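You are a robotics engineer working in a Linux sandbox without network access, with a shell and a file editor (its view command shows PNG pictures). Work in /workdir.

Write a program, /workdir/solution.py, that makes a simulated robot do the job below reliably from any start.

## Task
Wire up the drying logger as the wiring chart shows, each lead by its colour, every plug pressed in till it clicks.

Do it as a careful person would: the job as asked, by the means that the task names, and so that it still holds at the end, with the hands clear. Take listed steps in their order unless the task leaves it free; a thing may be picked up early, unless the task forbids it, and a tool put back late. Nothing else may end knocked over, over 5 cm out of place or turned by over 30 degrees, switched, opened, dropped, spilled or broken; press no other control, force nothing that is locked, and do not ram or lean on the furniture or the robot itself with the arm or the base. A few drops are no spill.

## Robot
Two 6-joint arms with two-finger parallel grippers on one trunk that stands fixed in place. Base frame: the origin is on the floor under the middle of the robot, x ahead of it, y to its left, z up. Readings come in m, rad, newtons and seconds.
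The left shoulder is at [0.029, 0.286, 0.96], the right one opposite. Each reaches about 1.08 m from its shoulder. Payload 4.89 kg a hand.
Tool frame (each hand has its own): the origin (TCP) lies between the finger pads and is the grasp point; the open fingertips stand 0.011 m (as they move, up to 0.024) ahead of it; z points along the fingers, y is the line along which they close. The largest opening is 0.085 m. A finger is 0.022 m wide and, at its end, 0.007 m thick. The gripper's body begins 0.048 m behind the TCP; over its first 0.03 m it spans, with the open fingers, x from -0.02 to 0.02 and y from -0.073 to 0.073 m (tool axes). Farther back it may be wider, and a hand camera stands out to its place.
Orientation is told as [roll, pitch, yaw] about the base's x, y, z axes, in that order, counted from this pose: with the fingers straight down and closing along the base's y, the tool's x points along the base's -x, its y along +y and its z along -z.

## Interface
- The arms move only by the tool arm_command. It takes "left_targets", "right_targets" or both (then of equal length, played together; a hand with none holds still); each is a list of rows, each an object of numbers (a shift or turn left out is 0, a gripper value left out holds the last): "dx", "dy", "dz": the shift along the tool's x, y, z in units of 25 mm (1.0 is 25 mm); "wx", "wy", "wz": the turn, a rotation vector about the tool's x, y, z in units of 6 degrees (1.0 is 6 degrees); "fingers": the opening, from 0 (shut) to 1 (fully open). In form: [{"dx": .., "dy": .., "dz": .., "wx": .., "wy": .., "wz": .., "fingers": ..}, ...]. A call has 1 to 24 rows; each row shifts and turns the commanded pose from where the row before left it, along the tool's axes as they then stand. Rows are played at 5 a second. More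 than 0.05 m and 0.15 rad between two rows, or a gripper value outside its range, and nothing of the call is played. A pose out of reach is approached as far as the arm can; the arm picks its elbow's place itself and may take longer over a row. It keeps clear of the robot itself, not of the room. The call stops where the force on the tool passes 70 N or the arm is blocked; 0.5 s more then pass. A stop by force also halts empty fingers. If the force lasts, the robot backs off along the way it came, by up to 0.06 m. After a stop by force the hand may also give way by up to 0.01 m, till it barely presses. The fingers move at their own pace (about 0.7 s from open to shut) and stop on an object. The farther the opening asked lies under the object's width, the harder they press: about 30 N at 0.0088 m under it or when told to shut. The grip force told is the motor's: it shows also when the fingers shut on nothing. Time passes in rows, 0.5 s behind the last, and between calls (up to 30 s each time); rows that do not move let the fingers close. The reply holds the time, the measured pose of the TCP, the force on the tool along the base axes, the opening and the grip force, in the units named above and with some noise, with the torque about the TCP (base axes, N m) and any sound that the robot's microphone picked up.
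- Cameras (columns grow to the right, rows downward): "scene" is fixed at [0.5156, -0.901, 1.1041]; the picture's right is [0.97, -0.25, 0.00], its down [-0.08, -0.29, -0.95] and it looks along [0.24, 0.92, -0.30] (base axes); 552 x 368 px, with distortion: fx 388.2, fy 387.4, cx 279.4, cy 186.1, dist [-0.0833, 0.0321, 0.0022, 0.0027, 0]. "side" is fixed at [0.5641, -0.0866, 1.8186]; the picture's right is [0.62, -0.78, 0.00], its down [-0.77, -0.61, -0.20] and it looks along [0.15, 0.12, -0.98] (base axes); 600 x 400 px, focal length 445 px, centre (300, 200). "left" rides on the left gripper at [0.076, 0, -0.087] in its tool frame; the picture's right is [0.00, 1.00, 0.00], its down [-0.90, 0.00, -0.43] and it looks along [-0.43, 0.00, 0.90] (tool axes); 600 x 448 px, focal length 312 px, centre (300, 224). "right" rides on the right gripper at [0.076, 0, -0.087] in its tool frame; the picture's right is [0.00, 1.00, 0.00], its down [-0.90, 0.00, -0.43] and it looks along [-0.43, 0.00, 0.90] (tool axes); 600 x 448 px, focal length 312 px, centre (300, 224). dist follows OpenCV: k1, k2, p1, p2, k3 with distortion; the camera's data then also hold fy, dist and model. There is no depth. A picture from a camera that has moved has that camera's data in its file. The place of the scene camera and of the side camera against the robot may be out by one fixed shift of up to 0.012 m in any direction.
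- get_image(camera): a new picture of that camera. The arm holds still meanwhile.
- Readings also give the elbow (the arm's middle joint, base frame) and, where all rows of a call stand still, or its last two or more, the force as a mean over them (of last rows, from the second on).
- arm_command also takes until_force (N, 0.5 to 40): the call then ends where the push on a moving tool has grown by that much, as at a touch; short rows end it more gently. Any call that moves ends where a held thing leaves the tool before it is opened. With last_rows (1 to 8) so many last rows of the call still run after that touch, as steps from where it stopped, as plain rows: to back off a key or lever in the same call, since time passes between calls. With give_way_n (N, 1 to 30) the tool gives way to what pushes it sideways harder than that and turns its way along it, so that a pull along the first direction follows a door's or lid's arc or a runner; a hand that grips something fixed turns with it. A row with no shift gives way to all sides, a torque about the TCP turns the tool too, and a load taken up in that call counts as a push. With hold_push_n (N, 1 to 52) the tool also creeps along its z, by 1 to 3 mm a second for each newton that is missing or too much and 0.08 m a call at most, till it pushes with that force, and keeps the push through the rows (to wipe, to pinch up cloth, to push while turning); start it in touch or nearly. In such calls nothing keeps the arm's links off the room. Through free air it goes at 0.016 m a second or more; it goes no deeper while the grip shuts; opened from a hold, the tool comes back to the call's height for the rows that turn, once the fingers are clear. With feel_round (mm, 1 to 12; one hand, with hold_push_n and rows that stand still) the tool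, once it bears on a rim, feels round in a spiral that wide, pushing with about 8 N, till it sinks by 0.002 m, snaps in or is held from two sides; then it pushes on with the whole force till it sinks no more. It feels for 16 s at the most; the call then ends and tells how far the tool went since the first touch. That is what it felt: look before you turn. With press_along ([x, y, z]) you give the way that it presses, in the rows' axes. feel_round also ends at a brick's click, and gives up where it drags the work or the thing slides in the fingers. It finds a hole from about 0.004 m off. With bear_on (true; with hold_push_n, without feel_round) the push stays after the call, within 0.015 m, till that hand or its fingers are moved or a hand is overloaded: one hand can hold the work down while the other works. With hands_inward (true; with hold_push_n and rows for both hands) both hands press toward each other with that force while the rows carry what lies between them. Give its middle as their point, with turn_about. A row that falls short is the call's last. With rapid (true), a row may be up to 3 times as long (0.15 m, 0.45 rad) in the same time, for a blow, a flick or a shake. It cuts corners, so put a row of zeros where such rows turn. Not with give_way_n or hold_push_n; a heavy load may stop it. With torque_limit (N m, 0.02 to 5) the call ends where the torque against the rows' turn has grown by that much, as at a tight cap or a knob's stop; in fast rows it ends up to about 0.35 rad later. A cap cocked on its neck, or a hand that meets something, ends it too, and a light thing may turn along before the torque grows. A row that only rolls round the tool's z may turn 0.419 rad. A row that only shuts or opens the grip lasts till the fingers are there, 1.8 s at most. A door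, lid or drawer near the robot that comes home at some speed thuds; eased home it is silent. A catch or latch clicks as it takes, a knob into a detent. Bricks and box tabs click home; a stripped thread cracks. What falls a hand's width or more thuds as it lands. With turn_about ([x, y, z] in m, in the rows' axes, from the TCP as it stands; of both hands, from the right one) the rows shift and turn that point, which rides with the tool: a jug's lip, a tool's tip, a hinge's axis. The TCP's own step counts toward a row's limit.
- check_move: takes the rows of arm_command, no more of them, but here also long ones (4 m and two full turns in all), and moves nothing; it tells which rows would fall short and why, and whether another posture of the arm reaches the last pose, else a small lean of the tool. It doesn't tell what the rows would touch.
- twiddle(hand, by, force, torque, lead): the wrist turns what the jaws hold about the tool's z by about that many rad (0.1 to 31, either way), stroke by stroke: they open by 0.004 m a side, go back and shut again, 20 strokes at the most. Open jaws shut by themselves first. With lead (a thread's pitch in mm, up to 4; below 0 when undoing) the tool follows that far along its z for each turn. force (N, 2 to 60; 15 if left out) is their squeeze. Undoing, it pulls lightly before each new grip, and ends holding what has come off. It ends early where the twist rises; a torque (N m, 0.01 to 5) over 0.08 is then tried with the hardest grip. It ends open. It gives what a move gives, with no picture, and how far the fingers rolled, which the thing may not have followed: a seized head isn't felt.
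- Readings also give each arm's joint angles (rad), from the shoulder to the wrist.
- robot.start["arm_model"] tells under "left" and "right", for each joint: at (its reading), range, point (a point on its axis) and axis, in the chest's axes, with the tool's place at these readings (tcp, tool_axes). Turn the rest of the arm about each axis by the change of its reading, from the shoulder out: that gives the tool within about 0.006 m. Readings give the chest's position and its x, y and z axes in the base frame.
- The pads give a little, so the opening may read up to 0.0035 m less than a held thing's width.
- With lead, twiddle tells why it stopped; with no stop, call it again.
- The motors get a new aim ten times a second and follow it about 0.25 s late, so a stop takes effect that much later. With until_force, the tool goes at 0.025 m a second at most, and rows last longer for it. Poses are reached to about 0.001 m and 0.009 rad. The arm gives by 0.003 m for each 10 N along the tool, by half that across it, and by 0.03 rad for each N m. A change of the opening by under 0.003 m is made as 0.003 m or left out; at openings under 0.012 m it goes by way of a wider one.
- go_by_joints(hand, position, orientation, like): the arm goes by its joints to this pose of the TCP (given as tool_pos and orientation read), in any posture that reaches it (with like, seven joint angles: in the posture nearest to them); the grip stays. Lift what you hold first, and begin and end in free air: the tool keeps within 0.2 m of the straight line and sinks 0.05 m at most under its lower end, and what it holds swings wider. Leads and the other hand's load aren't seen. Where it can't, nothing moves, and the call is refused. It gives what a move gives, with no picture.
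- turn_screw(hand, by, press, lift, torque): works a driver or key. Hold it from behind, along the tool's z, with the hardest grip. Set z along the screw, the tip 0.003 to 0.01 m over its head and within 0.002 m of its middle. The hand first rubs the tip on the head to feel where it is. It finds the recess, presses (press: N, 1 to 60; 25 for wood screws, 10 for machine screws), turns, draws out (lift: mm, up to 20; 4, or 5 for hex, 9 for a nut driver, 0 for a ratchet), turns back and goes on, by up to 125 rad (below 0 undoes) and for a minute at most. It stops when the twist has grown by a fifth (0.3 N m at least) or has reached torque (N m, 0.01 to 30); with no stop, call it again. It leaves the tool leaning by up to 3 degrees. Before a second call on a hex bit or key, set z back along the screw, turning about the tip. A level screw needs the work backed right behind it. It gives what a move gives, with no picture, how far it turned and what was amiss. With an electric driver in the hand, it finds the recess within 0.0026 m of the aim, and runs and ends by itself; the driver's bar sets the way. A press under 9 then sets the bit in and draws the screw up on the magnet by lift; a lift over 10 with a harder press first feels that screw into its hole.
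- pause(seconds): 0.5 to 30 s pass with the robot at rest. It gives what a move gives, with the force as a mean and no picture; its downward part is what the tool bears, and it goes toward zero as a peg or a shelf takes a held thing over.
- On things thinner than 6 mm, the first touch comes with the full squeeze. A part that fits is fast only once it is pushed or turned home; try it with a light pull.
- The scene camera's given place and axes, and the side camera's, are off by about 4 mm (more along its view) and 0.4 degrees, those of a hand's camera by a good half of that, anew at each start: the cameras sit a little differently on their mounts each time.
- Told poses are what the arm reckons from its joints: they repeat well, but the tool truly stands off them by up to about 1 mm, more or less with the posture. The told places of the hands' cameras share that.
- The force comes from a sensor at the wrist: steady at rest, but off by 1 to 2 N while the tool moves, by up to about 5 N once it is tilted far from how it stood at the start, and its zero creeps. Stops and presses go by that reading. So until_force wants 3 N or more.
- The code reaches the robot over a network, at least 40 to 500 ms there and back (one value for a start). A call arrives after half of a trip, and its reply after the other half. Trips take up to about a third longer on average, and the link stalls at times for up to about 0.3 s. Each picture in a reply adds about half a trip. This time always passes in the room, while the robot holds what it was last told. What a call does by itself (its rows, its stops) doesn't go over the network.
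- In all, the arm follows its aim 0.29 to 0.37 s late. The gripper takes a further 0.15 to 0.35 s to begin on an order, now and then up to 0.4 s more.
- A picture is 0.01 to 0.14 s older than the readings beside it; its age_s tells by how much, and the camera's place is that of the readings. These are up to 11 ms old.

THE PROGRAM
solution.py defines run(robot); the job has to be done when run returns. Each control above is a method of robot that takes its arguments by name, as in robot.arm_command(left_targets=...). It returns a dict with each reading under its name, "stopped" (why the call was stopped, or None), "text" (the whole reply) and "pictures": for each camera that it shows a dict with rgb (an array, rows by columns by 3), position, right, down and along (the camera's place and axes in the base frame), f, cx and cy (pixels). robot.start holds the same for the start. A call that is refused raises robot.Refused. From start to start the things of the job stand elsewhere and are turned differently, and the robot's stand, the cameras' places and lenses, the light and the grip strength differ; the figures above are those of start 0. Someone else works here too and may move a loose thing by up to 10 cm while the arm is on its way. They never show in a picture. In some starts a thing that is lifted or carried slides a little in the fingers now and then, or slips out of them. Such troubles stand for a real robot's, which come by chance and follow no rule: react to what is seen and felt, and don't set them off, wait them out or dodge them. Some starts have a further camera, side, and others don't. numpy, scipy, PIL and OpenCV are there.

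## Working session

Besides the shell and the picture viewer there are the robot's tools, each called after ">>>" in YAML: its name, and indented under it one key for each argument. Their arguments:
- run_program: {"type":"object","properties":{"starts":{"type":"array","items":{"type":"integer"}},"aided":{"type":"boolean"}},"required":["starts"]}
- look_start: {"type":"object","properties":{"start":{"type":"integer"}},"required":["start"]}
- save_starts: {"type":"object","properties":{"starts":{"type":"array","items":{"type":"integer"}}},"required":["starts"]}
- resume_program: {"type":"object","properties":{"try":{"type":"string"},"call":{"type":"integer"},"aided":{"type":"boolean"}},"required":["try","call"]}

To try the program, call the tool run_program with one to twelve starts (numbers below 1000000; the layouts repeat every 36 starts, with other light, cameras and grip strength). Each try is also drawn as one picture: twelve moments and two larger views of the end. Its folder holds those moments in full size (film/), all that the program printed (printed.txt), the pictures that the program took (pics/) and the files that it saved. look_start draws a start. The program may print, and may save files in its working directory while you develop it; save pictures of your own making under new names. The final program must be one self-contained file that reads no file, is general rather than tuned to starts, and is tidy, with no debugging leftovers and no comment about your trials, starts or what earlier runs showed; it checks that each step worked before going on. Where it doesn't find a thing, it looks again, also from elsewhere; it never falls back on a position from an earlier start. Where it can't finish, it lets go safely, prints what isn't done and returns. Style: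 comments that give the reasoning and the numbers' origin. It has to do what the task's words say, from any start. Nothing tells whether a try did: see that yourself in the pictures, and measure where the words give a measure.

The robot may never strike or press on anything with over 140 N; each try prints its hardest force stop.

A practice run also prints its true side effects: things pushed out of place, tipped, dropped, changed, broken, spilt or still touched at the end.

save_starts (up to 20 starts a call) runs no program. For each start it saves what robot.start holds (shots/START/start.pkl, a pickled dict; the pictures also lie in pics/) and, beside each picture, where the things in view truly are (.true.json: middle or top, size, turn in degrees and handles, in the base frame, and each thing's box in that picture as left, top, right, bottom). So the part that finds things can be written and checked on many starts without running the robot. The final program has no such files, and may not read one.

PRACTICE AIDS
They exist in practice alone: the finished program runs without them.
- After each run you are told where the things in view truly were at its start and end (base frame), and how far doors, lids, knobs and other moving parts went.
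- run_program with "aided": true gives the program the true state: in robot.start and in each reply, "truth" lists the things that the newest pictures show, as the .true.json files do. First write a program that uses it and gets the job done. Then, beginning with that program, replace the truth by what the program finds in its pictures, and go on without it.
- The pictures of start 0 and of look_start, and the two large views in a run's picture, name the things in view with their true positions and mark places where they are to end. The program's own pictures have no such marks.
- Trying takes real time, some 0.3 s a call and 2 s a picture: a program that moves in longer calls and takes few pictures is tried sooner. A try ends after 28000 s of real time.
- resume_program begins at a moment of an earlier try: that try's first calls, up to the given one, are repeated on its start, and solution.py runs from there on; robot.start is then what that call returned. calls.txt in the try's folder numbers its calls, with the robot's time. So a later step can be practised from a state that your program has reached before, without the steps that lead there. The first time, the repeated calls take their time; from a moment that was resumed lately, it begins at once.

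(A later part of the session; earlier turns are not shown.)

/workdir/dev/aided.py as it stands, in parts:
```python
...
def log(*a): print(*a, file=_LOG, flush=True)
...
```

>>> run_program:
  starts: [216,221,228,231,232,233,234,235,238,242,248,251]

```text
start 216: the program ran to its end; ended at 626 s after 313 calls; force stops 0; side effects: none; picture: runs/038_start216/film.png
truly, at the start (base frame, m): green lead middle [0.701, 0.071, 0.744]; green plug middle [0.818, 0.092, 0.746], turned -93.0 degrees; green plug middle [0.814, 0.035, 0.747], turned -95.0 degrees; blue lead middle [0.671, 0.323, 0.743]; blue plug middle [0.787, 0.341, 0.746], turned -95.0 degrees; blue plug middle [0.782, 0.285, 0.746], turned -95.0 degrees; white lead middle [0.705, 0.01, 0.743]; white plug middle [0.818, -0.024, 0.746], turned -120.0 degrees; white plug middle [0.79, -0.072, 0.746], turned -120.0 degrees; yellow lead middle [0.649, -0.446, 0.743]; yellow plug middle [0.738, -0.368, 0.746], turned -62.0 degrees; yellow plug middle [0.763, -0.418, 0.746], turned -62.0 degrees; red lead middle [0.64, -0.242, 0.743]; red plug middle [0.739, -0.179, 0.746], turned -71.0 degrees; red plug middle [0.757, -0.232, 0.746], turned -71.0 degrees
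truly, at the end (base frame, m): green lead middle [0.86, 0.171, 0.796]; green plug middle [0.885, 0.28, 0.797], turned 84.0 degrees; green plug middle [0.885, 0.065, 0.801], turned 105.0 degrees; blue lead middle [0.858, 0.059, 0.799]; blue plug middle [0.885, 0.165, 0.797], turned 87.0 degrees; blue plug middle [0.885, -0.049, 0.801], turned 103.0 degrees; white lead middle [0.859, -0.105, 0.792]; white plug middle [0.885, -0.011, 0.801], turned 82.0 degrees; white plug middle [0.885, -0.21, 0.797], turned 104.0 degrees; yellow lead middle [0.859, -0.196, 0.798]; yellow plug middle [0.885, -0.087, 0.801], turned 78.0 degrees; yellow plug middle [0.885, -0.305, 0.797], turned 101.0 degrees; red lead middle [0.867, -0.262, 0.81]; red plug middle [0.885, -0.125, 0.801], turned 83.0 degrees; red plug middle [0.885, -0.4, 0.797], turned 100.0 degrees
All ten plugs clicked home.

start 221: the program ran to its end; ended at 733 s after 366 calls; force stops 0; side effects: none; picture: runs/038_start221/film.png
truly, at the start (base frame, m): green lead middle [0.687, 0.076, 0.743]; green plug middle [0.796, 0.128, 0.746], turned -75.0 degrees; green plug middle [0.804, 0.073, 0.746], turned -84.0 degrees; blue lead middle [0.594, 0.298, 0.74]; blue plug middle [0.706, 0.336, 0.746], turned -85.0 degrees; blue plug middle [0.711, 0.282, 0.746], turned -85.0 degrees; white lead middle [0.661, 0.041, 0.743]; white plug middle [0.781, 0.023, 0.747], turned -108.0 degrees; white plug middle [0.755, -0.022, 0.746], turned -110.0 degrees; yellow lead middle [0.691, -0.382, 0.743]; yellow plug middle [0.774, -0.298, 0.746], turned -59.0 degrees; yellow plug middle [0.803, -0.345, 0.746], turned -59.0 degrees; red lead middle [0.644, -0.084, 0.743]; red plug middle [0.762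, -0.092, 0.746], turned -107.0 degrees; red plug middle [0.745, -0.145, 0.746], turned -107.0 degrees
truly, at the end (base frame, m): green lead middle [0.862, 0.223, 0.797]; green plug middle [0.885, 0.33, 0.797], turned 75.0 degrees; green plug middle [0.885, 0.115, 0.801], turned 102.0 degrees; blue lead middle [0.862, 0.102, 0.794]; blue plug middle [0.885, 0.215, 0.797], turned 82.0 degrees; blue plug middle [0.885, 0.001, 0.801], turned 105.0 degrees; white lead middle [0.856, -0.06, 0.796]; white plug middle [0.885, 0.039, 0.801], turned 84.0 degrees; white plug middle [0.885, -0.16, 0.797], turned 104.0 degrees; yellow lead middle [0.862, -0.146, 0.797]; yellow plug middle [0.885, -0.037, 0.801], turned 82.0 degrees; yellow plug middle [0.885, -0.255, 0.797], turned 98.0 degrees; red lead middle [0.869, -0.212, 0.807]; red plug middle [0.885, -0.075, 0.801], turned 81.0 degrees; red plug middle [0.885, -0.35, 0.797], turned 101.0 degrees
All ten plugs clicked home.

start 228: the program ran to its end; ended at 659 s after 351 calls; force stops 0; side effects: none; picture: runs/038_start228/film.png
truly, at the start (base frame, m): green lead middle [0.707, 0.22, 0.743]; green plug middle [0.825, 0.209, 0.746], turned -109.0 degrees; green plug middle [0.806, 0.156, 0.746], turned -109.0 degrees; blue lead middle [0.65, 0.35, 0.743]; blue plug middle [0.767, 0.359, 0.746], turned -100.0 degrees; blue plug middle [0.758, 0.304, 0.746], turned -100.0 degrees; white lead middle [0.714, 0.026, 0.744]; white plug middle [0.804, 0.1, 0.746], turned -63.0 degrees; white plug middle [0.83, 0.051, 0.746], turned -65.0 degrees; yellow lead middle [0.625, -0.248, 0.742]; yellow plug middle [0.743, -0.262, 0.746], turned -111.0 degrees; yellow plug middle [0.723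, -0.314, 0.746], turned -111.0 degrees; red lead middle [0.664, -0.088, 0.744]; red plug middle [0.776, -0.092, 0.746], turned -107.0 degrees; red plug middle [0.77, -0.146, 0.746], turned -104.0 degrees
truly, at the end (base frame, m): green lead middle [0.863, 0.224, 0.796]; green plug middle [0.885, 0.33, 0.797], turned 81.0 degrees; green plug middle [0.885, 0.115, 0.801], turned 105.0 degrees; blue lead middle [0.865, 0.096, 0.803]; blue plug middle [0.885, 0.215, 0.797], turned 82.0 degrees; blue plug middle [0.885, 0.001, 0.801], turned 103.0 degrees; white lead middle [0.857, -0.058, 0.797]; white plug middle [0.885, 0.039, 0.801], turned 79.0 degrees; white plug middle [0.885, -0.16, 0.797], turned 98.0 degrees; yellow lead middle [0.862, -0.135, 0.793]; yellow plug middle [0.885, -0.037, 0.801], turned 82.0 degrees; yellow plug middle [0.885, -0.255, 0.797], turned 101.0 degrees; red lead middle [0.867, -0.212, 0.807]; red plug middle [0.885, -0.075, 0.801], turned 69.0 degrees; red plug middle [0.885, -0.35, 0.797], turned 101.0 degrees
All ten plugs clicked home.

start 231: the program ran to its end; ended at 590 s after 305 calls; force stops 0; side effects: none; picture: runs/038_start231/film.png
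truly, at the start (base frame, m): green lead middle [0.687, 0.129, 0.743]; green plug middle [0.803, 0.108, 0.746], turned -114.0 degrees; green plug middle [0.78, 0.057, 0.746], turned -114.0 degrees; blue lead middle [0.672, 0.288, 0.743]; blue plug middle [0.784, 0.25, 0.746], turned -123.0 degrees; blue plug middle [0.754, 0.203, 0.746], turned -123.0 degrees; white lead middle [0.7, -0.037, 0.743]; white plug middle [0.812, -0.002, 0.746], turned -87.0 degrees; white plug middle [0.816, -0.058, 0.746], turned -87.0 degrees; yellow lead middle [0.653, -0.465, 0.743]; yellow plug middle [0.749, -0.396, 0.746], turned -68.0 degrees; yellow plug middle [0.77, -0.448, 0.746], turned -68.0 degrees; red lead middle [0.645, -0.315, 0.743]; red plug middle [0.74, -0.245, 0.746], turned -67.0 degrees; red plug middle [0.762, -0.296, 0.746], turned -67.0 degrees
truly, at the end (base frame, m): green lead middle [0.867, 0.122, 0.796]; green plug middle [0.885, 0.23, 0.797], turned 87.0 degrees; green plug middle [0.885, 0.015, 0.801], turned 103.0 degrees; blue lead middle [0.859, 0.007, 0.797]; blue plug middle [0.885, 0.115, 0.797], turned 83.0 degrees; blue plug middle [0.885, -0.099, 0.801], turned 104.0 degrees; white lead middle [0.861, -0.149, 0.792]; white plug middle [0.885, -0.061, 0.801], turned 80.0 degrees; white plug middle [0.885, -0.26, 0.797], turned 99.0 degrees; yellow lead middle [0.861, -0.247, 0.798]; yellow plug middle [0.885, -0.137, 0.801], turned 79.0 degrees; yellow plug middle [0.885, -0.355, 0.797], turned 99.0 degrees; red lead middle [0.869, -0.312, 0.808]; red plug middle [0.885, -0.175, 0.801], turned 83.0 degrees; red plug middle [0.885, -0.45, 0.797], turned 99.0 degrees
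All ten plugs clicked home.

start 232: the program ran to its end; ended at 670 s after 371 calls; force stops 0; side effects: none; picture: runs/038_start232/film.png
truly, at the start (base frame, m): green lead middle [0.652, 0.135, 0.745]; green plug middle [0.771, 0.166, 0.746], turned -85.0 degrees; green plug middle [0.763, 0.103, 0.747], turned -98.0 degrees; blue lead middle [0.627, 0.231, 0.743]; blue plug middle [0.713, 0.311, 0.746], turned -60.0 degrees; blue plug middle [0.74, 0.262, 0.746], turned -61.0 degrees; white lead middle [0.683, 0.061, 0.743]; white plug middle [0.799, 0.041, 0.746], turned -113.0 degrees; white plug middle [0.777, -0.01, 0.746], turned -113.0 degrees; yellow lead middle [0.702, -0.282, 0.743]; yellow plug middle [0.817, -0.255, 0.746], turned -91.0 degrees; yellow plug middle [0.816, -0.311, 0.746], turned -91.0 degrees; red lead middle [0.634, -0.119, 0.743]; red plug middle [0.752, -0.113, 0.746], turned -101.0 degrees; red plug middle [0.742, -0.168, 0.746], turned -101.0 degrees
truly, at the end (base frame, m): green lead middle [0.86, 0.222, 0.796]; green plug middle [0.885, 0.33, 0.797], turned 79.0 degrees; green plug middle [0.885, 0.115, 0.801], turned 104.0 degrees; blue lead middle [0.859, 0.106, 0.799]; blue plug middle [0.885, 0.215, 0.797], turned 84.0 degrees; blue plug middle [0.885, 0.001, 0.801], turned 103.0 degrees; white lead middle [0.857, -0.051, 0.793]; white plug middle [0.885, 0.039, 0.801], turned 83.0 degrees; white plug middle [0.885, -0.16, 0.797], turned 105.0 degrees; yellow lead middle [0.862, -0.136, 0.792]; yellow plug middle [0.885, -0.037, 0.801], turned 81.0 degrees; yellow plug middle [0.885, -0.255, 0.797], turned 103.0 degrees; red lead middle [0.868, -0.212, 0.808]; red plug middle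 [0.885, -0.075, 0.801], turned 81.0 degrees; red plug middle [0.885, -0.35, 0.797], turned 100.0 degrees
All ten plugs clicked home.

start 233: the program ran to its end; ended at 907 s after 411 calls; force stops 0; side effects: none; picture: runs/038_start233/film.png
truly, at the start (base frame, m): green lead middle [0.689, 0.09, 0.743]; green plug middle [0.795, 0.142, 0.746], turned -78.0 degrees; green plug middle [0.806, 0.088, 0.746], turned -80.0 degrees; blue lead middle [0.669, 0.369, 0.743]; blue plug middle [0.786, 0.385, 0.746], turned -96.0 degrees; blue plug middle [0.78, 0.329, 0.746], turned -96.0 degrees; white lead middle [0.656, -0.017, 0.745]; white plug middle [0.758, 0.029, 0.746], turned -83.0 degrees; white plug middle [0.779, -0.023, 0.746], turned -77.0 degrees; yellow lead middle [0.659, -0.265, 0.743]; yellow plug middle [0.777, -0.256, 0.746], turned -99.0 degrees; yellow plug middle [0.768, -0.311, 0.746], turned -99.0 degrees; red lead middle [0.639, -0.11, 0.743]; red plug middle [0.755, -0.091, 0.746], turned -92.0 degrees; red plug middle [0.752, -0.146, 0.746], turned -95.0 degrees
truly, at the end (base frame, m): green lead middle [0.866, 0.223, 0.796]; green plug middle [0.886, 0.33, 0.797], turned 85.0 degrees; green plug middle [0.885, 0.115, 0.801], turned 99.0 degrees; blue lead middle [0.862, 0.1, 0.794]; blue plug middle [0.885, 0.215, 0.797], turned 86.0 degrees; blue plug middle [0.885, 0.001, 0.801], turned 102.0 degrees; white lead middle [0.855, -0.06, 0.796]; white plug middle [0.885, 0.039, 0.801], turned 78.0 degrees; white plug middle [0.885, -0.16, 0.797], turned 102.0 degrees; yellow lead middle [0.86, -0.134, 0.793]; yellow plug middle [0.885, -0.037, 0.801], turned 81.0 degrees; yellow plug middle [0.885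, -0.255, 0.797], turned 103.0 degrees; red lead middle [0.864, -0.212, 0.811]; red plug middle [0.885, -0.075, 0.801], turned 81.0 degrees; red plug middle [0.885, -0.35, 0.797], turned 101.0 degrees
All ten plugs clicked home.

start 234: the program ran to its end; ended at 638 s after 347 calls; force stops 0; side effects: none; picture: runs/038_start234/film.png
truly, at the start (base frame, m): green lead middle [0.657, 0.211, 0.743]; green plug middle [0.774, 0.198, 0.746], turned -111.0 degrees; green plug middle [0.755, 0.145, 0.746], turned -110.0 degrees; blue lead middle [0.64, 0.319, 0.744]; blue plug middle [0.764, 0.329, 0.746], turned -97.0 degrees; blue plug middle [0.742, 0.265, 0.747], turned -102.0 degrees; white lead middle [0.662, -0.06, 0.743]; white plug middle [0.75, 0.025, 0.746], turned -60.0 degrees; white plug middle [0.769, -0.028, 0.746], turned -56.0 degrees; yellow lead middle [0.624, -0.289, 0.742]; yellow plug middle [0.742, -0.29, 0.746], turned -104.0 degrees; yellow plug middle [0.728, -0.344, 0.746], turned -104.0 degrees; red lead middle [0.707, -0.167, 0.744]; red plug middle [0.794, -0.089, 0.746], turned -64.0 degrees; red plug middle [0.822, -0.138, 0.746], turned -64.0 degrees
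truly, at the end (base frame, m): green lead middle [0.861, 0.221, 0.796]; green plug middle [0.885, 0.33, 0.797], turned 82.0 degrees; green plug middle [0.885, 0.115, 0.801], turned 103.0 degrees; blue lead middle [0.86, 0.1, 0.794]; blue plug middle [0.885, 0.215, 0.797], turned 83.0 degrees; blue plug middle [0.885, 0.001, 0.801], turned 105.0 degrees; white lead middle [0.855, -0.061, 0.797]; white plug middle [0.885, 0.039, 0.801], turned 81.0 degrees; white plug middle [0.885, -0.16, 0.797], turned 103.0 degrees; yellow lead middle [0.86, -0.137, 0.794]; yellow plug middle [0.885, -0.037, 0.801], turned 81.0 degrees; yellow plug middle [0.885, -0.255, 0.797], turned 101.0 degrees; red lead middle [0.864, -0.212, 0.81]; red plug middle [0.885, -0.075, 0.801], turned 79.0 degrees; red plug middle [0.885, -0.35, 0.797], turned 108.0 degrees
All ten plugs clicked home.

start 235: the program ran to its end; ended at 648 s after 326 calls; force stops 0; side effects: none; picture: runs/038_start235/film.png
truly, at the start (base frame, m): green lead middle [0.697, 0.145, 0.744]; green plug middle [0.813, 0.162, 0.746], turned -94.0 degrees; green plug middle [0.809, 0.107, 0.747], turned -94.0 degrees; blue lead middle [0.629, 0.345, 0.742]; blue plug middle [0.747, 0.339, 0.746], turned -107.0 degrees; blue plug middle [0.73, 0.286, 0.746], turned -107.0 degrees; white lead middle [0.711, 0.098, 0.743]; white plug middle [0.821, 0.051, 0.746], turned -127.0 degrees; white plug middle [0.783, 0.008, 0.746], turned -124.0 degrees; yellow lead middle [0.683, -0.267, 0.744]; yellow plug middle [0.796, -0.304, 0.746], turned -120.0 degrees; yellow plug middle [0.767, -0.35, 0.746], turned -121.0 degrees; red lead middle [0.646, -0.158, 0.743]; red plug middle [0.735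, -0.079, 0.746], turned -61.0 degrees; red plug middle [0.759, -0.13, 0.746], turned -61.0 degrees
truly, at the end (base frame, m): green lead middle [0.862, 0.223, 0.796]; green plug middle [0.885, 0.33, 0.797], turned 82.0 degrees; green plug middle [0.885, 0.115, 0.801], turned 101.0 degrees; blue lead middle [0.858, 0.107, 0.798]; blue plug middle [0.885, 0.215, 0.797], turned 82.0 degrees; blue plug middle [0.885, 0.001, 0.801], turned 103.0 degrees; white lead middle [0.858, -0.053, 0.793]; white plug middle [0.885, 0.039, 0.801], turned 82.0 degrees; white plug middle [0.885, -0.16, 0.797], turned 101.0 degrees; yellow lead middle [0.86, -0.136, 0.794]; yellow plug middle [0.885, -0.037, 0.801], turned 84.0 degrees; yellow plug middle [0.885, -0.255, 0.797], turned 102.0 degrees; red lead middle [0.867, -0.212, 0.81]; red plug middle [0.885, -0.075, 0.801], turned 81.0 degrees; red plug middle [0.885, -0.35, 0.797], turned 96.0 degrees
All ten plugs clicked home.

start 238: the program ran to its end; ended at 800 s after 380 calls; force stops 0; side effects: none; picture: runs/038_start238/film.png
truly, at the start (base frame, m): green lead middle [0.675, 0.221, 0.744]; green plug middle [0.793, 0.223, 0.746], turned -102.0 degrees; green plug middle [0.781, 0.168, 0.746], turned -104.0 degrees; blue lead middle [0.712, 0.31, 0.743]; blue plug middle [0.823, 0.352, 0.746], turned -83.0 degrees; blue plug middle [0.828, 0.297, 0.746], turned -85.0 degrees; white lead middle [0.708, 0.007, 0.743]; white plug middle [0.811, 0.063, 0.746], turned -75.0 degrees; white plug middle [0.826, 0.009, 0.746], turned -75.0 degrees; yellow lead middle [0.681, -0.404, 0.743]; yellow plug middle [0.765, -0.321, 0.746], turned -59.0 degrees; yellow plug middle [0.794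, -0.369, 0.746], turned -59.0 degrees; red lead middle [0.606, -0.153, 0.742]; red plug middle [0.71, -0.097, 0.746], turned -75.0 degrees; red plug middle [0.724, -0.151, 0.746], turned -75.0 degrees
truly, at the end (base frame, m): green lead middle [0.867, 0.224, 0.796]; green plug middle [0.885, 0.33, 0.797], turned 84.0 degrees; green plug middle [0.885, 0.115, 0.801], turned 105.0 degrees; blue lead middle [0.861, 0.109, 0.797]; blue plug middle [0.885, 0.215, 0.797], turned 86.0 degrees; blue plug middle [0.885, 0.001, 0.801], turned 101.0 degrees; white lead middle [0.859, -0.057, 0.793]; white plug middle [0.885, 0.039, 0.801], turned 86.0 degrees; white plug middle [0.885, -0.16, 0.797], turned 104.0 degrees; yellow lead middle [0.859, -0.144, 0.798]; yellow plug middle [0.885, -0.037, 0.801], turned 79.0 degrees; yellow plug middle [0.885, -0.255, 0.797], turned 102.0 degrees; red lead middle [0.866, -0.21, 0.809]; red plug middle [0.885, -0.075, 0.801], turned 79.0 degrees; red plug middle [0.885, -0.35, 0.797], turned 107.0 degrees
All ten plugs clicked home.

start 242: the program ran to its end; ended at 617 s after 341 calls; force stops 0; side effects: none; picture: runs/038_start242/film.png
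truly, at the start (base frame, m): green lead middle [0.677, 0.058, 0.743]; green plug middle [0.77, 0.131, 0.746], turned -66.0 degrees; green plug middle [0.793, 0.08, 0.746], turned -66.0 degrees; blue lead middle [0.701, 0.216, 0.743]; blue plug middle [0.781, 0.303, 0.746], turned -56.0 degrees; blue plug middle [0.812, 0.256, 0.746], turned -56.0 degrees; white lead middle [0.673, -0.059, 0.743]; white plug middle [0.754, 0.026, 0.746], turned -58.0 degrees; white plug middle [0.784, -0.021, 0.746], turned -58.0 degrees; yellow lead middle [0.684, -0.368, 0.743]; yellow plug middle [0.777, -0.312, 0.746], turned -69.0 degrees; yellow plug middle [0.795, -0.328, 0.746], turned -64.0 degrees; red lead middle [0.709, -0.239, 0.743]; red plug middle [0.809, -0.174, 0.746], turned -72.0 degrees; red plug middle [0.825, -0.227, 0.746], turned -71.0 degrees
truly, at the end (base frame, m): green lead middle [0.865, 0.22, 0.798]; green plug middle [0.885, 0.33, 0.797], turned 83.0 degrees; green plug middle [0.885, 0.115, 0.801], turned 107.0 degrees; blue lead middle [0.862, 0.101, 0.794]; blue plug middle [0.885, 0.215, 0.797], turned 82.0 degrees; blue plug middle [0.885, 0.001, 0.801], turned 103.0 degrees; white lead middle [0.857, -0.06, 0.796]; white plug middle [0.885, 0.039, 0.801], turned 79.0 degrees; white plug middle [0.885, -0.16, 0.797], turned 100.0 degrees; yellow lead middle [0.858, -0.146, 0.799]; yellow plug middle [0.885, -0.037, 0.801], turned 82.0 degrees; yellow plug middle [0.885, -0.255, 0.797], turned 100.0 degrees; red lead middle [0.87, -0.21, 0.81]; red plug middle [0.885, -0.075, 0.801], turned 81.0 degrees; red plug middle [0.885, -0.35, 0.797], turned 100.0 degrees
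All ten plugs clicked home.

start 248: the program ran to its end; ended at 679 s after 357 calls; force stops 0; side effects: none; picture: runs/038_start248/film.png
truly, at the start (base frame, m): green lead middle [0.679, 0.098, 0.743]; green plug middle [0.758, 0.186, 0.746], turned -55.0 degrees; green plug middle [0.789, 0.14, 0.746], turned -55.0 degrees; blue lead middle [0.62, 0.26, 0.742]; blue plug middle [0.724, 0.316, 0.746], turned -76.0 degrees; blue plug middle [0.737, 0.262, 0.746], turned -76.0 degrees; white lead middle [0.712, -0.025, 0.743]; white plug middle [0.809, 0.042, 0.746], turned -69.0 degrees; white plug middle [0.829, -0.01, 0.746], turned -69.0 degrees; yellow lead middle [0.695, -0.269, 0.743]; yellow plug middle [0.813, -0.274, 0.746], turned -106.0 degrees; yellow plug middle [0.797, -0.328, 0.746], turned -106.0 degrees; red lead middle [0.671, -0.234, 0.743]; red plug middle [0.749, -0.145, 0.746], turned -55.0 degrees; red plug middle [0.781, -0.191, 0.746], turned -55.0 degrees
truly, at the end (base frame, m): green lead middle [0.867, 0.218, 0.797]; green plug middle [0.885, 0.33, 0.797], turned 85.0 degrees; green plug middle [0.885, 0.115, 0.801], turned 106.0 degrees; blue lead middle [0.858, 0.108, 0.798]; blue plug middle [0.885, 0.215, 0.797], turned 81.0 degrees; blue plug middle [0.885, 0.001, 0.801], turned 106.0 degrees; white lead middle [0.858, -0.054, 0.792]; white plug middle [0.885, 0.039, 0.801], turned 82.0 degrees; white plug middle [0.885, -0.16, 0.797], turned 99.0 degrees; yellow lead middle [0.859, -0.135, 0.793]; yellow plug middle [0.885, -0.037, 0.801], turned 80.0 degrees; yellow plug middle [0.885, -0.255, 0.797], turned 104.0 degrees; red lead middle [0.866, -0.212, 0.81]; red plug middle [0.885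, -0.075, 0.801], turned 83.0 degrees; red plug middle [0.885, -0.35, 0.797], turned 100.0 degrees
All ten plugs clicked home.

start 251: the program ran to its end; ended at 746 s after 370 calls; force stops 0; side effects: none; picture: runs/038_start251/film.png
truly, at the start (base frame, m): green lead middle [0.703, 0.14, 0.743]; green plug middle [0.801, 0.204, 0.747], turned -73.0 degrees; green plug middle [0.823, 0.15, 0.746], turned -72.0 degrees; blue lead middle [0.704, 0.21, 0.744]; blue plug middle [0.78, 0.299, 0.746], turned -53.0 degrees; blue plug middle [0.814, 0.255, 0.746], turned -55.0 degrees; white lead middle [0.689, 0.011, 0.743]; white plug middle [0.803, 0.041, 0.746], turned -89.0 degrees; white plug middle [0.804, -0.015, 0.746], turned -89.0 degrees; yellow lead middle [0.679, -0.353, 0.743]; yellow plug middle [0.793, -0.324, 0.746], turned -90.0 degrees; yellow plug middle [0.793, -0.38, 0.746], turned -90.0 degrees; red lead middle [0.658, -0.203, 0.743]; red plug middle [0.74, -0.118, 0.746], turned -57.0 degrees; red plug middle [0.77, -0.165, 0.746], turned -57.0 degrees
truly, at the end (base frame, m): green lead middle [0.864, 0.219, 0.797]; green plug middle [0.885, 0.33, 0.797], turned 83.0 degrees; green plug middle [0.885, 0.115, 0.801], turned 103.0 degrees; blue lead middle [0.861, 0.101, 0.794]; blue plug middle [0.885, 0.215, 0.797], turned 82.0 degrees; blue plug middle [0.885, 0.001, 0.801], turned 102.0 degrees; white lead middle [0.857, -0.06, 0.796]; white plug middle [0.885, 0.039, 0.801], turned 84.0 degrees; white plug middle [0.885, -0.16, 0.797], turned 103.0 degrees; yellow lead middle [0.857, -0.146, 0.8]; yellow plug middle [0.885, -0.037, 0.801], turned 80.0 degrees; yellow plug middle [0.885, -0.255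, 0.797], turned 99.0 degrees; red lead middle [0.866, -0.212, 0.81]; red plug middle [0.885, -0.075, 0.801], turned 81.0 degrees; red plug middle [0.885, -0.35, 0.797], turned 100.0 degrees
All ten plugs clicked home.
```

```bash
cd /workdir && python dev/summ.py 038; grep -hE 'stopped|REACH|CAUGHT|EMPTY|NO CLICK|TROUBLE' runs/038*/log.txt | cut -c1-160 | head -20; python - <<'EOF'
import glob,numpy as np
R=[]
for f in sorted(glob.glob('/workdir/runs/038*/log.txt')):
    L=open(f).read().splitlines()
    for i,l in enumerate(L):
        w=l.split()
        if w and w[0]=='eased':
            n=next(x.split() for x in L[i+1:] if 'released' in x)
            R.append((float(w[2]),float(w[4]),1000*(float(n[2])-float(w[6])),float(n[3])))
R=np.array(R); print(len(R),'push, left after easing, dz on release (mm), force after'); print(np.round(np.percentile(R,[0,5,50,95,100],axis=0),1))
EOF
```

```text
216 steps 6 shift 1 pull 0 trouble 0 thud 0 shoulder 2 rock 0 pushes 28 click N 8..24 end plugged 10 10 
221 steps 7 shift 2 pull 0 trouble 0 thud 0 shoulder 4 rock 0 pushes 26 click N 10..26 end plugged 10 10 
228 steps 7 shift 2 pull 0 trouble 0 thud 0 shoulder 4 rock 0 pushes 25 click N 7..18 end plugged 10 10 
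231 steps 6 shift 1 pull 0 trouble 0 thud 0 shoulder 1 rock 0 pushes 25 click N 7..20 end plugged 10 10 
232 steps 7 shift 2 pull 0 trouble 0 thud 0 shoulder 4 rock 0 pushes 28 click N 9..23 end plugged 10 10 
233 steps 9 shift 4 pull 0 trouble 0 thud 0 shoulder 0 rock 0 pushes 35 click N 10..25 end plugged 10 10 
234 steps 6 shift 1 pull 0 trouble 0 thud 0 shoulder 2 rock 1 pushes 33 click N 8..26 end plugged 10 10 
235 steps 6 shift 1 pull 0 trouble 0 thud 0 shoulder 0 rock 0 pushes 31 click N 9..24 end plugged 10 10 
238 steps 8 shift 3 pull 0 trouble 0 thud 0 shoulder 5 rock 0 pushes 27 click N 14..25 end plugged 10 10 
242 steps 6 shift 1 pull 0 trouble 0 thud 0 shoulder 5 rock 0 pushes 29 click N 9..24 end plugged 10 10 
248 steps 6 shift 1 pull 0 trouble 0 thud 0 shoulder 2 rock 0 pushes 39 click N 10..25 end plugged 10 10 
251 steps 9 shift 4 pull 0 trouble 0 thud 0 shoulder 2 rock 0 pushes 27 click N 10..25 end plugged 10 10 
click force mean 16.2 max 26.5
   [155] 285.4 stopped stopped in row 1 (left hand): the held thing left the tool; the commanded pose is now the measured one heard None 0.0087 0.0241
   [211] 377.7 stopped stopped in row 1 (left hand): the held thing left the tool; the commanded pose is now the measured one heard None 0.0088 0.0235
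151 push, left after easing, dz on release (mm), force after
[[ 5.6  3.9 -1.  -1.3]
 [15.8  4.8 -0.1 -0.9]
 [22.   6.7  0.1  0.1]
 [27.8  8.7  0.3  0.8]
 [35.9 10.9  0.5  1.8]]
```

```bash
cd /workdir && cat dev/build.sh && dev/build.sh final && wc solution.py && awk 'length>120' solution.py | head && diff dev/final_v2.py solution.py; grep -n "log(" solution.py; python3 -c "import ast;ast.parse(open('/workdir/solution.py').read())"
```

```text
#!/bin/bash
# dev: with logging (and extra files); final: without
cd /workdir
if [ "$1" = final ]; then cat src/*.py | grep -v 'log(' > solution.py; else cat src/*.py dev/aided.py "$@" > solution.py; fi
python -m py_compile solution.py && wc -l solution.py
1318 solution.py
 1318  8833 70760 solution.py
1056a1057,1062
>     def release(self, hand):
>         """Lets go after a push. All but 5 N come off first, or the sprung arm would drop onto the housing."""
>         push = (self.arms.force(hand) - self.free_force[hand])[2]
>         self.arms.nudge(hand, max(push - 5, 0) / STIFFNESS * UP, pace=0.005)
>         self.let_go([hand])
> 
1065c1071
<         arms.grip([hand], PICK_OPENING)
---
>         self.release(hand)
1075c1081
<         self.let_go([hand])
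---
>         self.release(hand)
```

```bash
cd /workdir && ls && ls dev src
```

```text
__pycache__
dev
log.txt
pics
runs
shots
solution.py
src
start0
v
dev:
aided.py
base.py
build.sh
collect.py
crop.py
data.py
e1.py
e2.py
e3.py
e4.py
fake.py
final_v1.py
final_v2.py
held.py
k1.py
m1.py
m2.py
m3.py
park.py
resume.py
sheet.py
src_v1
src_v2
src_v3
src_v4
src_v5
summ.py
survey.py
t_askew.py
t_bias.py
t_bias2.py
t_bias3.py
t_board.py
t_cross.py
t_decide.py
t_flip.py
t_hook.py
t_kin.py
t_link.py
t_plugs.py
t_reach.py
t_shift.py
t_slide.py
t_slide2.py
t_top.py
t_white.py
v1.py
v2.py
v3.py
v4.py
v5.py
v6.py
v7.py
v8.py
v9.py
x1.py
x2.py
x3.py
x_hook.py
x_look.py
x_off.py
x_res.py
x_single.py
x_slide.py
x_stuck.py

src:
a_head.py
b_motion.py
c_camera.py
d_board.py
e_leads.py
g_job.py
```

```bash
cd /workdir && sed -n 1,450p solution.py
```

```text
"""Wires up the drying logger: five leads, ten plugs.

The hand cameras find the row of sockets and the leads. Each hand takes one plug of a lead, so the
cord never drags. The fingers lean by 45 degrees as they grip; half a turn of the wrist then swings
the pin from level to straight down. The pin is felt into its hole and pressed till it clicks.
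Plugs that lie crowded, crossed or out of reach are first moved to a better place.

Lengths are in metres, angles in radians, forces in newtons, places in the base frame.
"""
import itertools
from functools import partial

import cv2
import numpy as np
from scipy import ndimage
from scipy.optimize import least_squares
from scipy.spatial.transform import Rotation

SIDE = {'left': 1, 'right': -1}
OTHER = {'left': 'right', 'right': 'left'}
UP = np.array([0., 0., 1.])
deg = np.radians


class Trouble(Exception):
    """A step did not work."""


# ---------------------------------------------------------------- arms

FINGERS_DOWN = np.diag([-1., 1., -1.])
FULL_OPENING = 0.085
ROLL_LIMIT = 3.03  # just short of the last joint's range of 3.054 in the arm model


def turn(axis, angle):
    return cv2.Rodrigues(np.multiply(axis, angle, dtype=float))[0]


def heading(azimuth):
    return np.array([np.cos(azimuth), np.sin(azimuth), 0.])


def wrap(angle):
    return (angle + np.pi) % (2 * np.pi) - np.pi


def axes_of(aim):
    """Tool axes of an aim [x, y, z, azimuth, lean, roll].

    The fingers lean from straight down toward the azimuth. At roll 0 the camera rides under the
    leaning hand, at roll +-pi on top of it. Aims are interpolated number by number, so the sign
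    of the roll decides which way round the wrist goes.
    """
    azimuth, lean, roll = aim[3:]
    return turn(UP, azimuth) @ turn([0, -1, 0], lean) @ FINGERS_DOWN @ turn(UP, roll)


def aim_at(place, azimuth, lean, roll, point=(0., 0., 0.)):
    """The aim that puts a point given in tool axes at a place."""
    aim = np.r_[place, azimuth, lean, roll].astype(float)
    aim[:3] -= axes_of(aim) @ point
    return aim


def moved(aim, shift):
    return aim + np.r_[shift, 0, 0, 0]


def raised(aim, height):
    return moved(aim, height * UP)


class Posture:
    """Where the links of an arm are at an aim, in closed form; lengths from the arm model."""

    def __init__(self, hand, aim):
        mirror = np.array([1., SIDE[hand], 1.])
        aim = aim * np.r_[mirror, SIDE[hand], 1, SIDE[hand]]  # the right arm mirrors the left
        tcp, (x, _, z) = aim[:3], axes_of(aim).T
        shoulder = np.array([0.06, 0.42, 0.96])
        wrist = tcp - 0.242 * z
        dx, dy = (wrist - shoulder)[:2]
        plane = np.arctan2(dy, dx) + np.arcsin(0.134 / np.hypot(dx, dy))
        outward = heading(plane + np.pi / 2)
        link = np.cross(z, outward)
        self.bend = np.linalg.norm(link)  # 0 at the wrist's singularity
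        link /= self.bend
        unrolled = axes_of(aim * [1, 1, 1, 1, 1, 0])[:, 1]
        self.roll = np.arctan2(-unrolled @ link, unrolled @ np.cross(link, z)) - aim[5]
        knuckle = wrist - 0.1 * link
        forearm = knuckle + 0.127 * outward
        self.stretch = np.linalg.norm(forearm - shoulder)
        way = (forearm - shoulder) / self.stretch
        along = min(0.425, (0.425 ** 2 - 0.392 ** 2 + self.stretch ** 2) / (2 * self.stretch))
        elbow = shoulder + along * way + np.sqrt(0.425 ** 2 - along ** 2) * np.cross(way, outward)
        # Balls that cover the hand (opened a third) and the arm; radii estimated from pictures.
        balls = [(tcp + 0.004 * z, 0.03), (tcp - 0.05 * z, 0.05), (tcp - 0.1 * z, 0.05),
                 (tcp + 0.085 * x - 0.098 * z, 0.034), (tcp + 0.05 * x - 0.11 * z, 0.025),
                 (tcp - 0.15 * z, 0.045), (tcp - 0.2 * z, 0.045), (wrist - 0.015 * z, 0.058),
                 (wrist - 0.05 * link, 0.048), (knuckle - 0.015 * link, 0.058),
                 (knuckle + 0.06 * outward, 0.048), (forearm - 0.015 * outward, 0.058)]
        balls += [(forearm + k * (elbow - forearm), 0.055) for k in np.linspace(0.15, 1, 6)]
        self.centres = np.array([centre for centre, _ in balls]) * mirror
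        self.radii = np.array([radius for _, radius in balls])

    def reachable(self):
        """Short of the full stretch of 0.817 m, off the wrist's singularity and within the roll's range."""
        return self.stretch < 0.805 and self.bend > 0.3 and abs(self.roll) < ROLL_LIMIT

    def gap(self, other):
        apart = np.linalg.norm(self.centres[:, None] - other.centres[None], axis=2)
        return (apart - self.radii[:, None] - other.radii[None]).min()


def within_reach(hand, aim):
    """The aim, drawn toward the robot and rolled back as far as the arm's length and its last joint ask."""
    for _ in range(4):
        aim = moved(aim, [min(0.81 - Posture(hand, aim).stretch, 0), 0, 0])
    roll = Posture(hand, aim).roll
    return aim + [0, 0, 0, 0, 0, SIDE[hand] * (roll - np.clip(roll, -ROLL_LIMIT, ROLL_LIMIT))]


class Arms:
    """Moves the two hands along aims and keeps the newest readings."""

    def __init__(self, robot):
        self.robot = robot
        self.reading = robot.start
        self.clicks = 0
        self.sprung = {hand: np.zeros(3) for hand in SIDE}  # how far the commanded pose is ahead in a push
        self.aim = {}
        for hand in SIDE:  # the hands start with their fingers down
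            place, axes = self.pose(hand)
            self.aim[hand] = np.r_[place, np.arctan2(-axes[0, 1], axes[1, 1]), 0, 0]

    def pose(self, hand):
        told = Rotation.from_euler('xyz', self.reading[hand + '_orientation']).as_matrix()
        return np.array(self.reading[hand + '_tool_pos']), told @ FINGERS_DOWN

    def point(self, hand, in_tool):
        place, axes = self.pose(hand)
        return place + axes @ in_tool

    def force(self, hand):
        return np.array(self.reading[hand + '_ft_force'])

    def opening(self, hand):
        return self.reading[hand + '_gripper_width']

    def path(self, legs, pace=0.04):
        """Both hands' aims, row by row, through legs; a leg is {hand: aim}, pace a row's length.

        A row turns by 0.13 rad at the most, which leaves room for corrections within its limit.
        """
        steps = [dict(self.aim)]
        for leg in legs:
            start = steps[-1]
            change = {hand: leg.get(hand, aim) - aim for hand, aim in start.items()}
            count = int(np.ceil(max(max(np.linalg.norm(c[:3]) / pace, np.abs(c[3:]).sum() / 0.13)
                                    for c in change.values())))
            steps += [{hand: start[hand] + change[hand] * k / count for hand in SIDE} for k in range(1, count + 1)]
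        return steps

    def go(self, *legs, pace=0.04, fingers=None, **options):
        """Goes through legs and tells whether it got to their end.

        The rows start from the measured pose, which takes out what earlier moves left over.
        """
        steps = [{hand: within_reach(hand, aim) for hand, aim in step.items()} for step in self.path(legs, pace)]
        rows = {hand: [] for hand in SIDE if any(hand in leg for leg in legs)}
        poses = {hand: (self.pose(hand)[0] + self.sprung[hand], self.pose(hand)[1]) for hand in rows}
        for step in steps[1:] or steps:
            spins = {hand: Rotation.from_matrix(poses[hand][1].T @ axes_of(step[hand])).as_rotvec() for hand in rows}
            shifts = {hand: step[hand][:3] - poses[hand][0] for hand in rows}
            # A row may hold 0.05 m and 0.15 rad at the most.
            parts = 1 + int(max(max(np.linalg.norm(shifts[h]) / 0.049, np.linalg.norm(spins[h]) / 0.148) for h in rows))
            for hand, _ in itertools.product(rows, range(parts)):
                place, axes = poses[hand]
                rows[hand].append(row_of(axes.T @ shifts[hand] / parts, spins[hand] / parts, fingers))
                poses[hand] = place + shifts[hand] / parts, axes @ turn(spins[hand], 1 / parts)
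        # To fall a little short of the end does no harm.
        done = self.play(rows, **options) or not self.reading['stopped'] and self.distance(steps[-1]) < 0.02
        self.aim = steps[-1] if done else min(steps, key=self.distance)
        self.sprung.update({hand: np.zeros(3) for hand in rows})
        return done

    def distance(self, aims):
        """How far the hands stand from some aims; a turn counts with a lever of 0.1 m."""
        return sum(np.linalg.norm(aim[:3] - self.pose(hand)[0])
                   + 0.1 * np.linalg.norm(axes_of(aim) - self.pose(hand)[1]) for hand, aim in aims.items())

    def nudge(self, hand, shift, pace=0.002, **options):
        """Shifts the commanded pose, so that a push which the tool has built up stays."""
        count = 1 + int(np.linalg.norm(shift) / pace)
        place, axes = self.pose(hand)
        done = self.play({hand: [row_of(axes.T @ shift / count, np.zeros(3))] * count}, **options)
        self.aim[hand] = np.r_[self.pose(hand)[0], self.aim[hand][3:]]
        # After a stop by force the hand gives way, and the commanded pose with it.
        self.sprung[hand] = place + self.sprung[hand] + shift - self.pose(hand)[0] if done else np.zeros(3)
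        return done

    def grip(self, hands, opening):
        self.play({hand: [{'fingers': opening / FULL_OPENING}] for hand in hands})

    def play(self, rows, **options):
        """Plays rows in calls of 24, the most that one takes, and counts the clicks heard meanwhile."""
        for first in range(0, len(next(iter(rows.values()))), 24):
            part = {hand + '_targets': some[first:first + 24] for hand, some in rows.items()}
            try:
                self.reading = self.robot.arm_command(**part, **options)
            except self.robot.Refused as refusal:
                raise Trouble(f'a move was refused: {refusal}') from refusal
            self.clicks += any(sound in str(self.reading.get('heard')) for sound in ('snap', 'click'))
            if self.reading['stopped'] or 'out of reach' in self.reading['text']:
                return False
        return True


def row_of(shift, spin, opening=None):
    """A row in the interface's units of 25 mm and 6 degrees."""
    row = dict(zip(('dx', 'dy', 'dz', 'wx', 'wy', 'wz'), map(float, np.r_[shift / 0.025, spin / deg(6)])))
    if opening is not None:
        row['fingers'] = opening / FULL_OPENING
    return row

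# ---------------------------------------------------------------- pictures

class View:
    """One picture of a hand camera. `mount` is the camera's misfit: shift and turn in its axes."""

    def __init__(self, hand, picture, mount):
        self.hand, self.mount = hand, mount
        self.rgb = picture['rgb'].astype(np.float32)
        self.told_place = np.array(picture['position'])
        self.told_axes = np.c_[picture['right'], picture['down'], picture['along']]
        self.focal, self.centre = picture['f'], np.array([picture['cx'], picture['cy']]) - 0.5

    def frame(self, mount=None):
        mount = self.mount if mount is None else mount
        return self.told_place + self.told_axes @ mount[:3], self.told_axes @ turn(mount[3:], 1)

    def project(self, points, mount=None):
        place, axes = self.frame(mount)
        local = (points - place) @ axes
        return self.centre + self.focal * local[..., :2] / np.maximum(local[..., 2:], 1e-3)

    def sample(self, points, image=None):
        """The picture's values at a grid of points in space, and where they are in view."""
        pixels = self.project(points).astype(np.float32)
        image = self.rgb if image is None else image
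        values = cv2.remap(image, pixels[..., 0], pixels[..., 1], cv2.INTER_LINEAR,
                           borderMode=cv2.BORDER_REPLICATE)
        inside = ((pixels > 1) & (pixels < np.array(image.shape[1::-1]) - 2)).all(axis=-1)
        return values, inside

    def behind_hand(self, points):
        """Where the own gripper hides points; its outline at PICK_OPENING, read off a picture."""
        across, down = np.moveaxis((self.project(points) - self.centre) / self.focal, -1, 0)
        return down > np.interp(np.abs(across), [0.19, 0.27, 0.55, 1.1], [0.06, 0.25, 0.26, 0.78])


def grid(origin, rows, columns, down=(1., 0., 0.), across=(0., 1., 0.)):
    return (np.asarray(origin) + np.multiply.outer(rows, down)[:, None]
            + np.multiply.outer(columns, across)[None])


def span(half, step):
    return np.arange(-round(half / step), round(half / step) + 1) * step


def peak(scores):
    """Row and column of the highest score, to a fraction of a cell, and that score."""
    cell = np.array(np.unravel_index(scores.argmax(), scores.shape))
    fine = cell.astype(float)
    for axis, step in enumerate(np.eye(2, dtype=int)):
        if 0 < cell[axis] < scores.shape[axis] - 1:
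            before, at, after = (scores[tuple(cell + k * step)] for k in (-1, 0, 1))
            fine[axis] += 0.5 * (before - after) / min(before - 2 * at + after, -1e-9)
    return fine, scores.max()


# ---------------------------------------------------------------- the board

# The labelled sockets, measured on the board: metres to the left of the logger's middle, and
# the height of the housing's top over the table.
SOCKETS = {'BOOK': (0.31, 0.0455), 'AIR': (0.195, 0.0455), 'IN 1': (0.095, 0.0495),
           'IN 2': (0.057, 0.0495), 'IN 3': (0.019, 0.0495), 'IN 4': (-0.019, 0.0495),
           'OUT 1': (-0.057, 0.0495), 'OUT 2': (-0.095, 0.0495), 'DRIP': (-0.18, 0.0455),
           'FAN': (-0.275, 0.0455), 'ALARM': (-0.37, 0.0455)}
TABLE_GUESS = 0.74  # a common table height; the fit to the rings corrects it


def ring_scores(view, points, step):
    """How much each grid point looks like a socket: a 4 mm hole in a brighter 10 mm ring."""
    grey, inside = view.sample(points, view.rgb.mean(axis=2))
    radius = np.hypot(*np.meshgrid(span(0.004, step), span(0.004, step)))
    disc = (radius <= 0.0038).astype(np.float32)
    ring = np.clip((radius - 0.0012) / 0.0014, 0, 1).astype(np.float32)
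    ring = (ring - np.average(ring, weights=disc)) * disc
    grey -= grey.mean()
    spread = cv2.filter2D(grey ** 2, -1, disc) - cv2.filter2D(grey, -1, disc) ** 2 / disc.sum()
    # The added 3 grey levels keep mere grain from scoring.
    scores = cv2.filter2D(grey, -1, ring / np.linalg.norm(ring)) / np.sqrt(spread + 9 * disc.sum())
    return scores * cv2.erode(inside.astype(np.uint8), disc.astype(np.uint8), borderValue=0)


def find_ring(view, place, reach):
    """The socket within reach of a place, at that place's height, or None."""
    way = place - view.frame()[0]
    if way[2] > -0.28 * np.linalg.norm(way):  # too flat a view to show a ring
        return None
    step = 0.00025
    offsets = span(reach + 0.004, step)
    cell, score = peak(ring_scores(view, grid(place, offsets, offsets), step))
    shift = offsets[0] + cell * step
    # The score is a correlation, near 1 for a ring; lettering and edges stay under 0.88.
    return place + np.r_[shift, 0] if score > 0.88 and np.abs(shift).max() < reach - step else None


class Board:
    """The row of sockets and the hand cameras' misfits, fitted together to all rings seen."""

    def __init__(self):
        self.pose = None  # x, y of the logger's middle socket line, table height, turn
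        self.mount = {hand: np.zeros(6) for hand in SIDE}
        self.sightings = []

    def socket(self, name, pose=None):
        pose = self.pose if pose is None else pose
        left, height = SOCKETS[name]
        return pose[:3] + left * heading(pose[3] + np.pi / 2) + height * UP

    def locate(self, views):
        """Slides the row over the pictures till most sockets fall on rings; gives the share that does."""
        # The search covers the far part of the arms' reach, at the sockets' mean height.
        step, xs, ys = 0.001, np.arange(0.72, 1.04, 0.001), np.arange(-0.62, 0.62, 0.001)
        points = grid([0, 0, TABLE_GUESS + 0.048], xs, ys)
        rings = np.max([ring_scores(view, points, step) for view in views], axis=0)
        # Widened by the cameras' error, so that both hands' pictures agree.
        rings = cv2.GaussianBlur(cv2.dilate(np.clip((rings - 0.6) / 0.4, 0, 1), np.ones((7, 7))), (0, 0), 1.5)
        best = 0
        for angle in deg(np.arange(-15, 15.1, 0.4)):
            total = sum(np.roll(rings, -np.round(left * heading(angle + np.pi / 2)[:2] / step).astype(int), (0, 1))
                        for left, _ in SOCKETS.values())
            cell, score = peak(total)
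            if score > best:
                best, self.pose = score, np.r_[[xs[0], ys[0]] + cell * step, TABLE_GUESS, angle]
        return best / len(SOCKETS)

    def add(self, view, reach):
        """Notes the rings that a picture shows within reach of the sockets' supposed places."""
        for name in SOCKETS:
            ring = find_ring(view, self.socket(name), reach)
            if ring is not None:
                self.sightings.append((view, name, view.project(ring)))

    def fit(self):
        """A ring is read to 0.4 pixels; a hand camera sits about 2 mm and 0.25 degrees off its told place."""
        prior = np.tile([0.002] * 3 + [0.004] * 3, 2)

        def misfit(x):
            mounts = dict(zip(SIDE, x[4:].reshape(2, 6)))
            errors = [view.project(self.socket(name, x[:4]), mounts[view.hand]) - pixel
                      for view, name, pixel in self.sightings]
            return np.r_[np.ravel(errors) / 0.4, x[4:] / prior]

        start = np.r_[self.pose, self.mount['left'], self.mount['right']]
        x = least_squares(misfit, start, loss='soft_l1', x_scale=0.001).x
        self.pose = x[:4]
        self.mount['left'][:], self.mount['right'][:] = x[4:].reshape(2, 6)

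    @property
    def table(self):
        return self.pose[2]


# ---------------------------------------------------------------- the leads on the table

COLOURS = ('blue', 'green', 'white', 'red', 'yellow')
# A plug, measured in pictures: a six-sided body 28 mm long and 13 mm wide that lies with its axis
# 6 mm over the table, a 14 mm pin ahead of it and a boot behind. The cord is 5 mm thick.
AXIS_HEIGHT = 0.006
TIP = 0.028  # from the body's middle
CELL = 0.001
MAP_DEPTH = 0.385  # up to the sockets, from 0.1 m before the table's edge, where a loop may hang over
EDGE_ROW = 100  # the map's row at that edge
BOARD_MARGIN = 0.037  # the board and its coloured housings reach this far in front of the sockets
ON_TOP = 0.25  # a cord shows at least this share of its plugs' colour where nothing lies on it


class Plug:
    """A plug that lies on the table: its body's middle and the way its pin points."""

    def __init__(self, colour, centre, azimuth):
        self.colour, self.centre, self.azimuth = colour, np.array(centre), azimuth

    def turned(self, angle):
        return Plug(self.colour, self.centre, self.azimuth + angle)

    def points(self, along, across):
        return grid(self.centre, along, across, heading(self.azimuth), heading(self.azimuth + np.pi / 2))

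    def offset(self, place):
        """How far a place lies ahead of the plug and to its left."""
        return ((place - self.centre) @ turn(UP, self.azimuth))[:2]


def tints(rgb):
    """How far a colour leans toward each lead's, in grey levels."""
    red, green, blue = np.moveaxis(np.float32(rgb), -1, 0)
    yellow = np.maximum(np.minimum(red, green) - blue, 0)
    return {'blue': np.maximum(blue - np.maximum(red, green), 0),
            'green': np.maximum(green - np.maximum(red, blue), 0),
            'white': np.minimum(np.minimum(red, green), blue) - 0.5 * yellow,
            'red': red - 1.3 * np.maximum(green, blue),  # the factor cancels most of the table's red
            'yellow': yellow}


def found_between_fingers(view, plug):
    """A plug that may have slid lengthwise between loosened fingers, placed by its body's front end."""
    along = span(0.03, CELL)
    filled = tints(view.sample(plug.points(along, span(0.011, CELL)))[0])[plug.colour].mean(axis=1)
    front = along[ndimage.correlate1d(filled, np.repeat([1, -2.], [16, 8]), origin=4).argmax()]
    ahead = front - 0.017  # half the body, and 3 mm because the slanting view shows its top
    return Plug(plug.colour, plug.centre + ahead * heading(plug.azimuth), plug.azimuth)


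def disc(width):
    return cv2.getStructuringElement(cv2.MORPH_ELLIPSE, (width, width))


class Table:
    """The table up to the board, seen from above, and the leads on it and over its front edge."""

    def __init__(self, views, board, colours):
        self.corner = board.pose[:3] + [-MAP_DEPTH, -0.62, AXIS_HEIGHT]
        self.points = grid(self.corner, np.arange(0, MAP_DEPTH, CELL), np.arange(0, 1.2, CELL))
        self.before_board = (self.points - board.pose[:3]) @ heading(board.pose[3]) < -BOARD_MARGIN
        self.seen_from = np.full(self.before_board.shape, np.inf)  # each cell is taken from its nearest view
        self.maps = {colour: np.zeros(self.before_board.shape, np.float32) for colour in COLOURS}
        for view in views:
            self.paint(view, self.before_board)
        self.plugs = {colour: self.find_plugs(colour) for colour in colours}
        self.share_out()

    def paint(self, view, region):
        """Enters into the maps how much each colour stands out from the table in a region of a view."""
        rgb, seen = view.sample(self.points)
        distance = np.linalg.norm(self.points - view.frame()[0], axis=-1)
```

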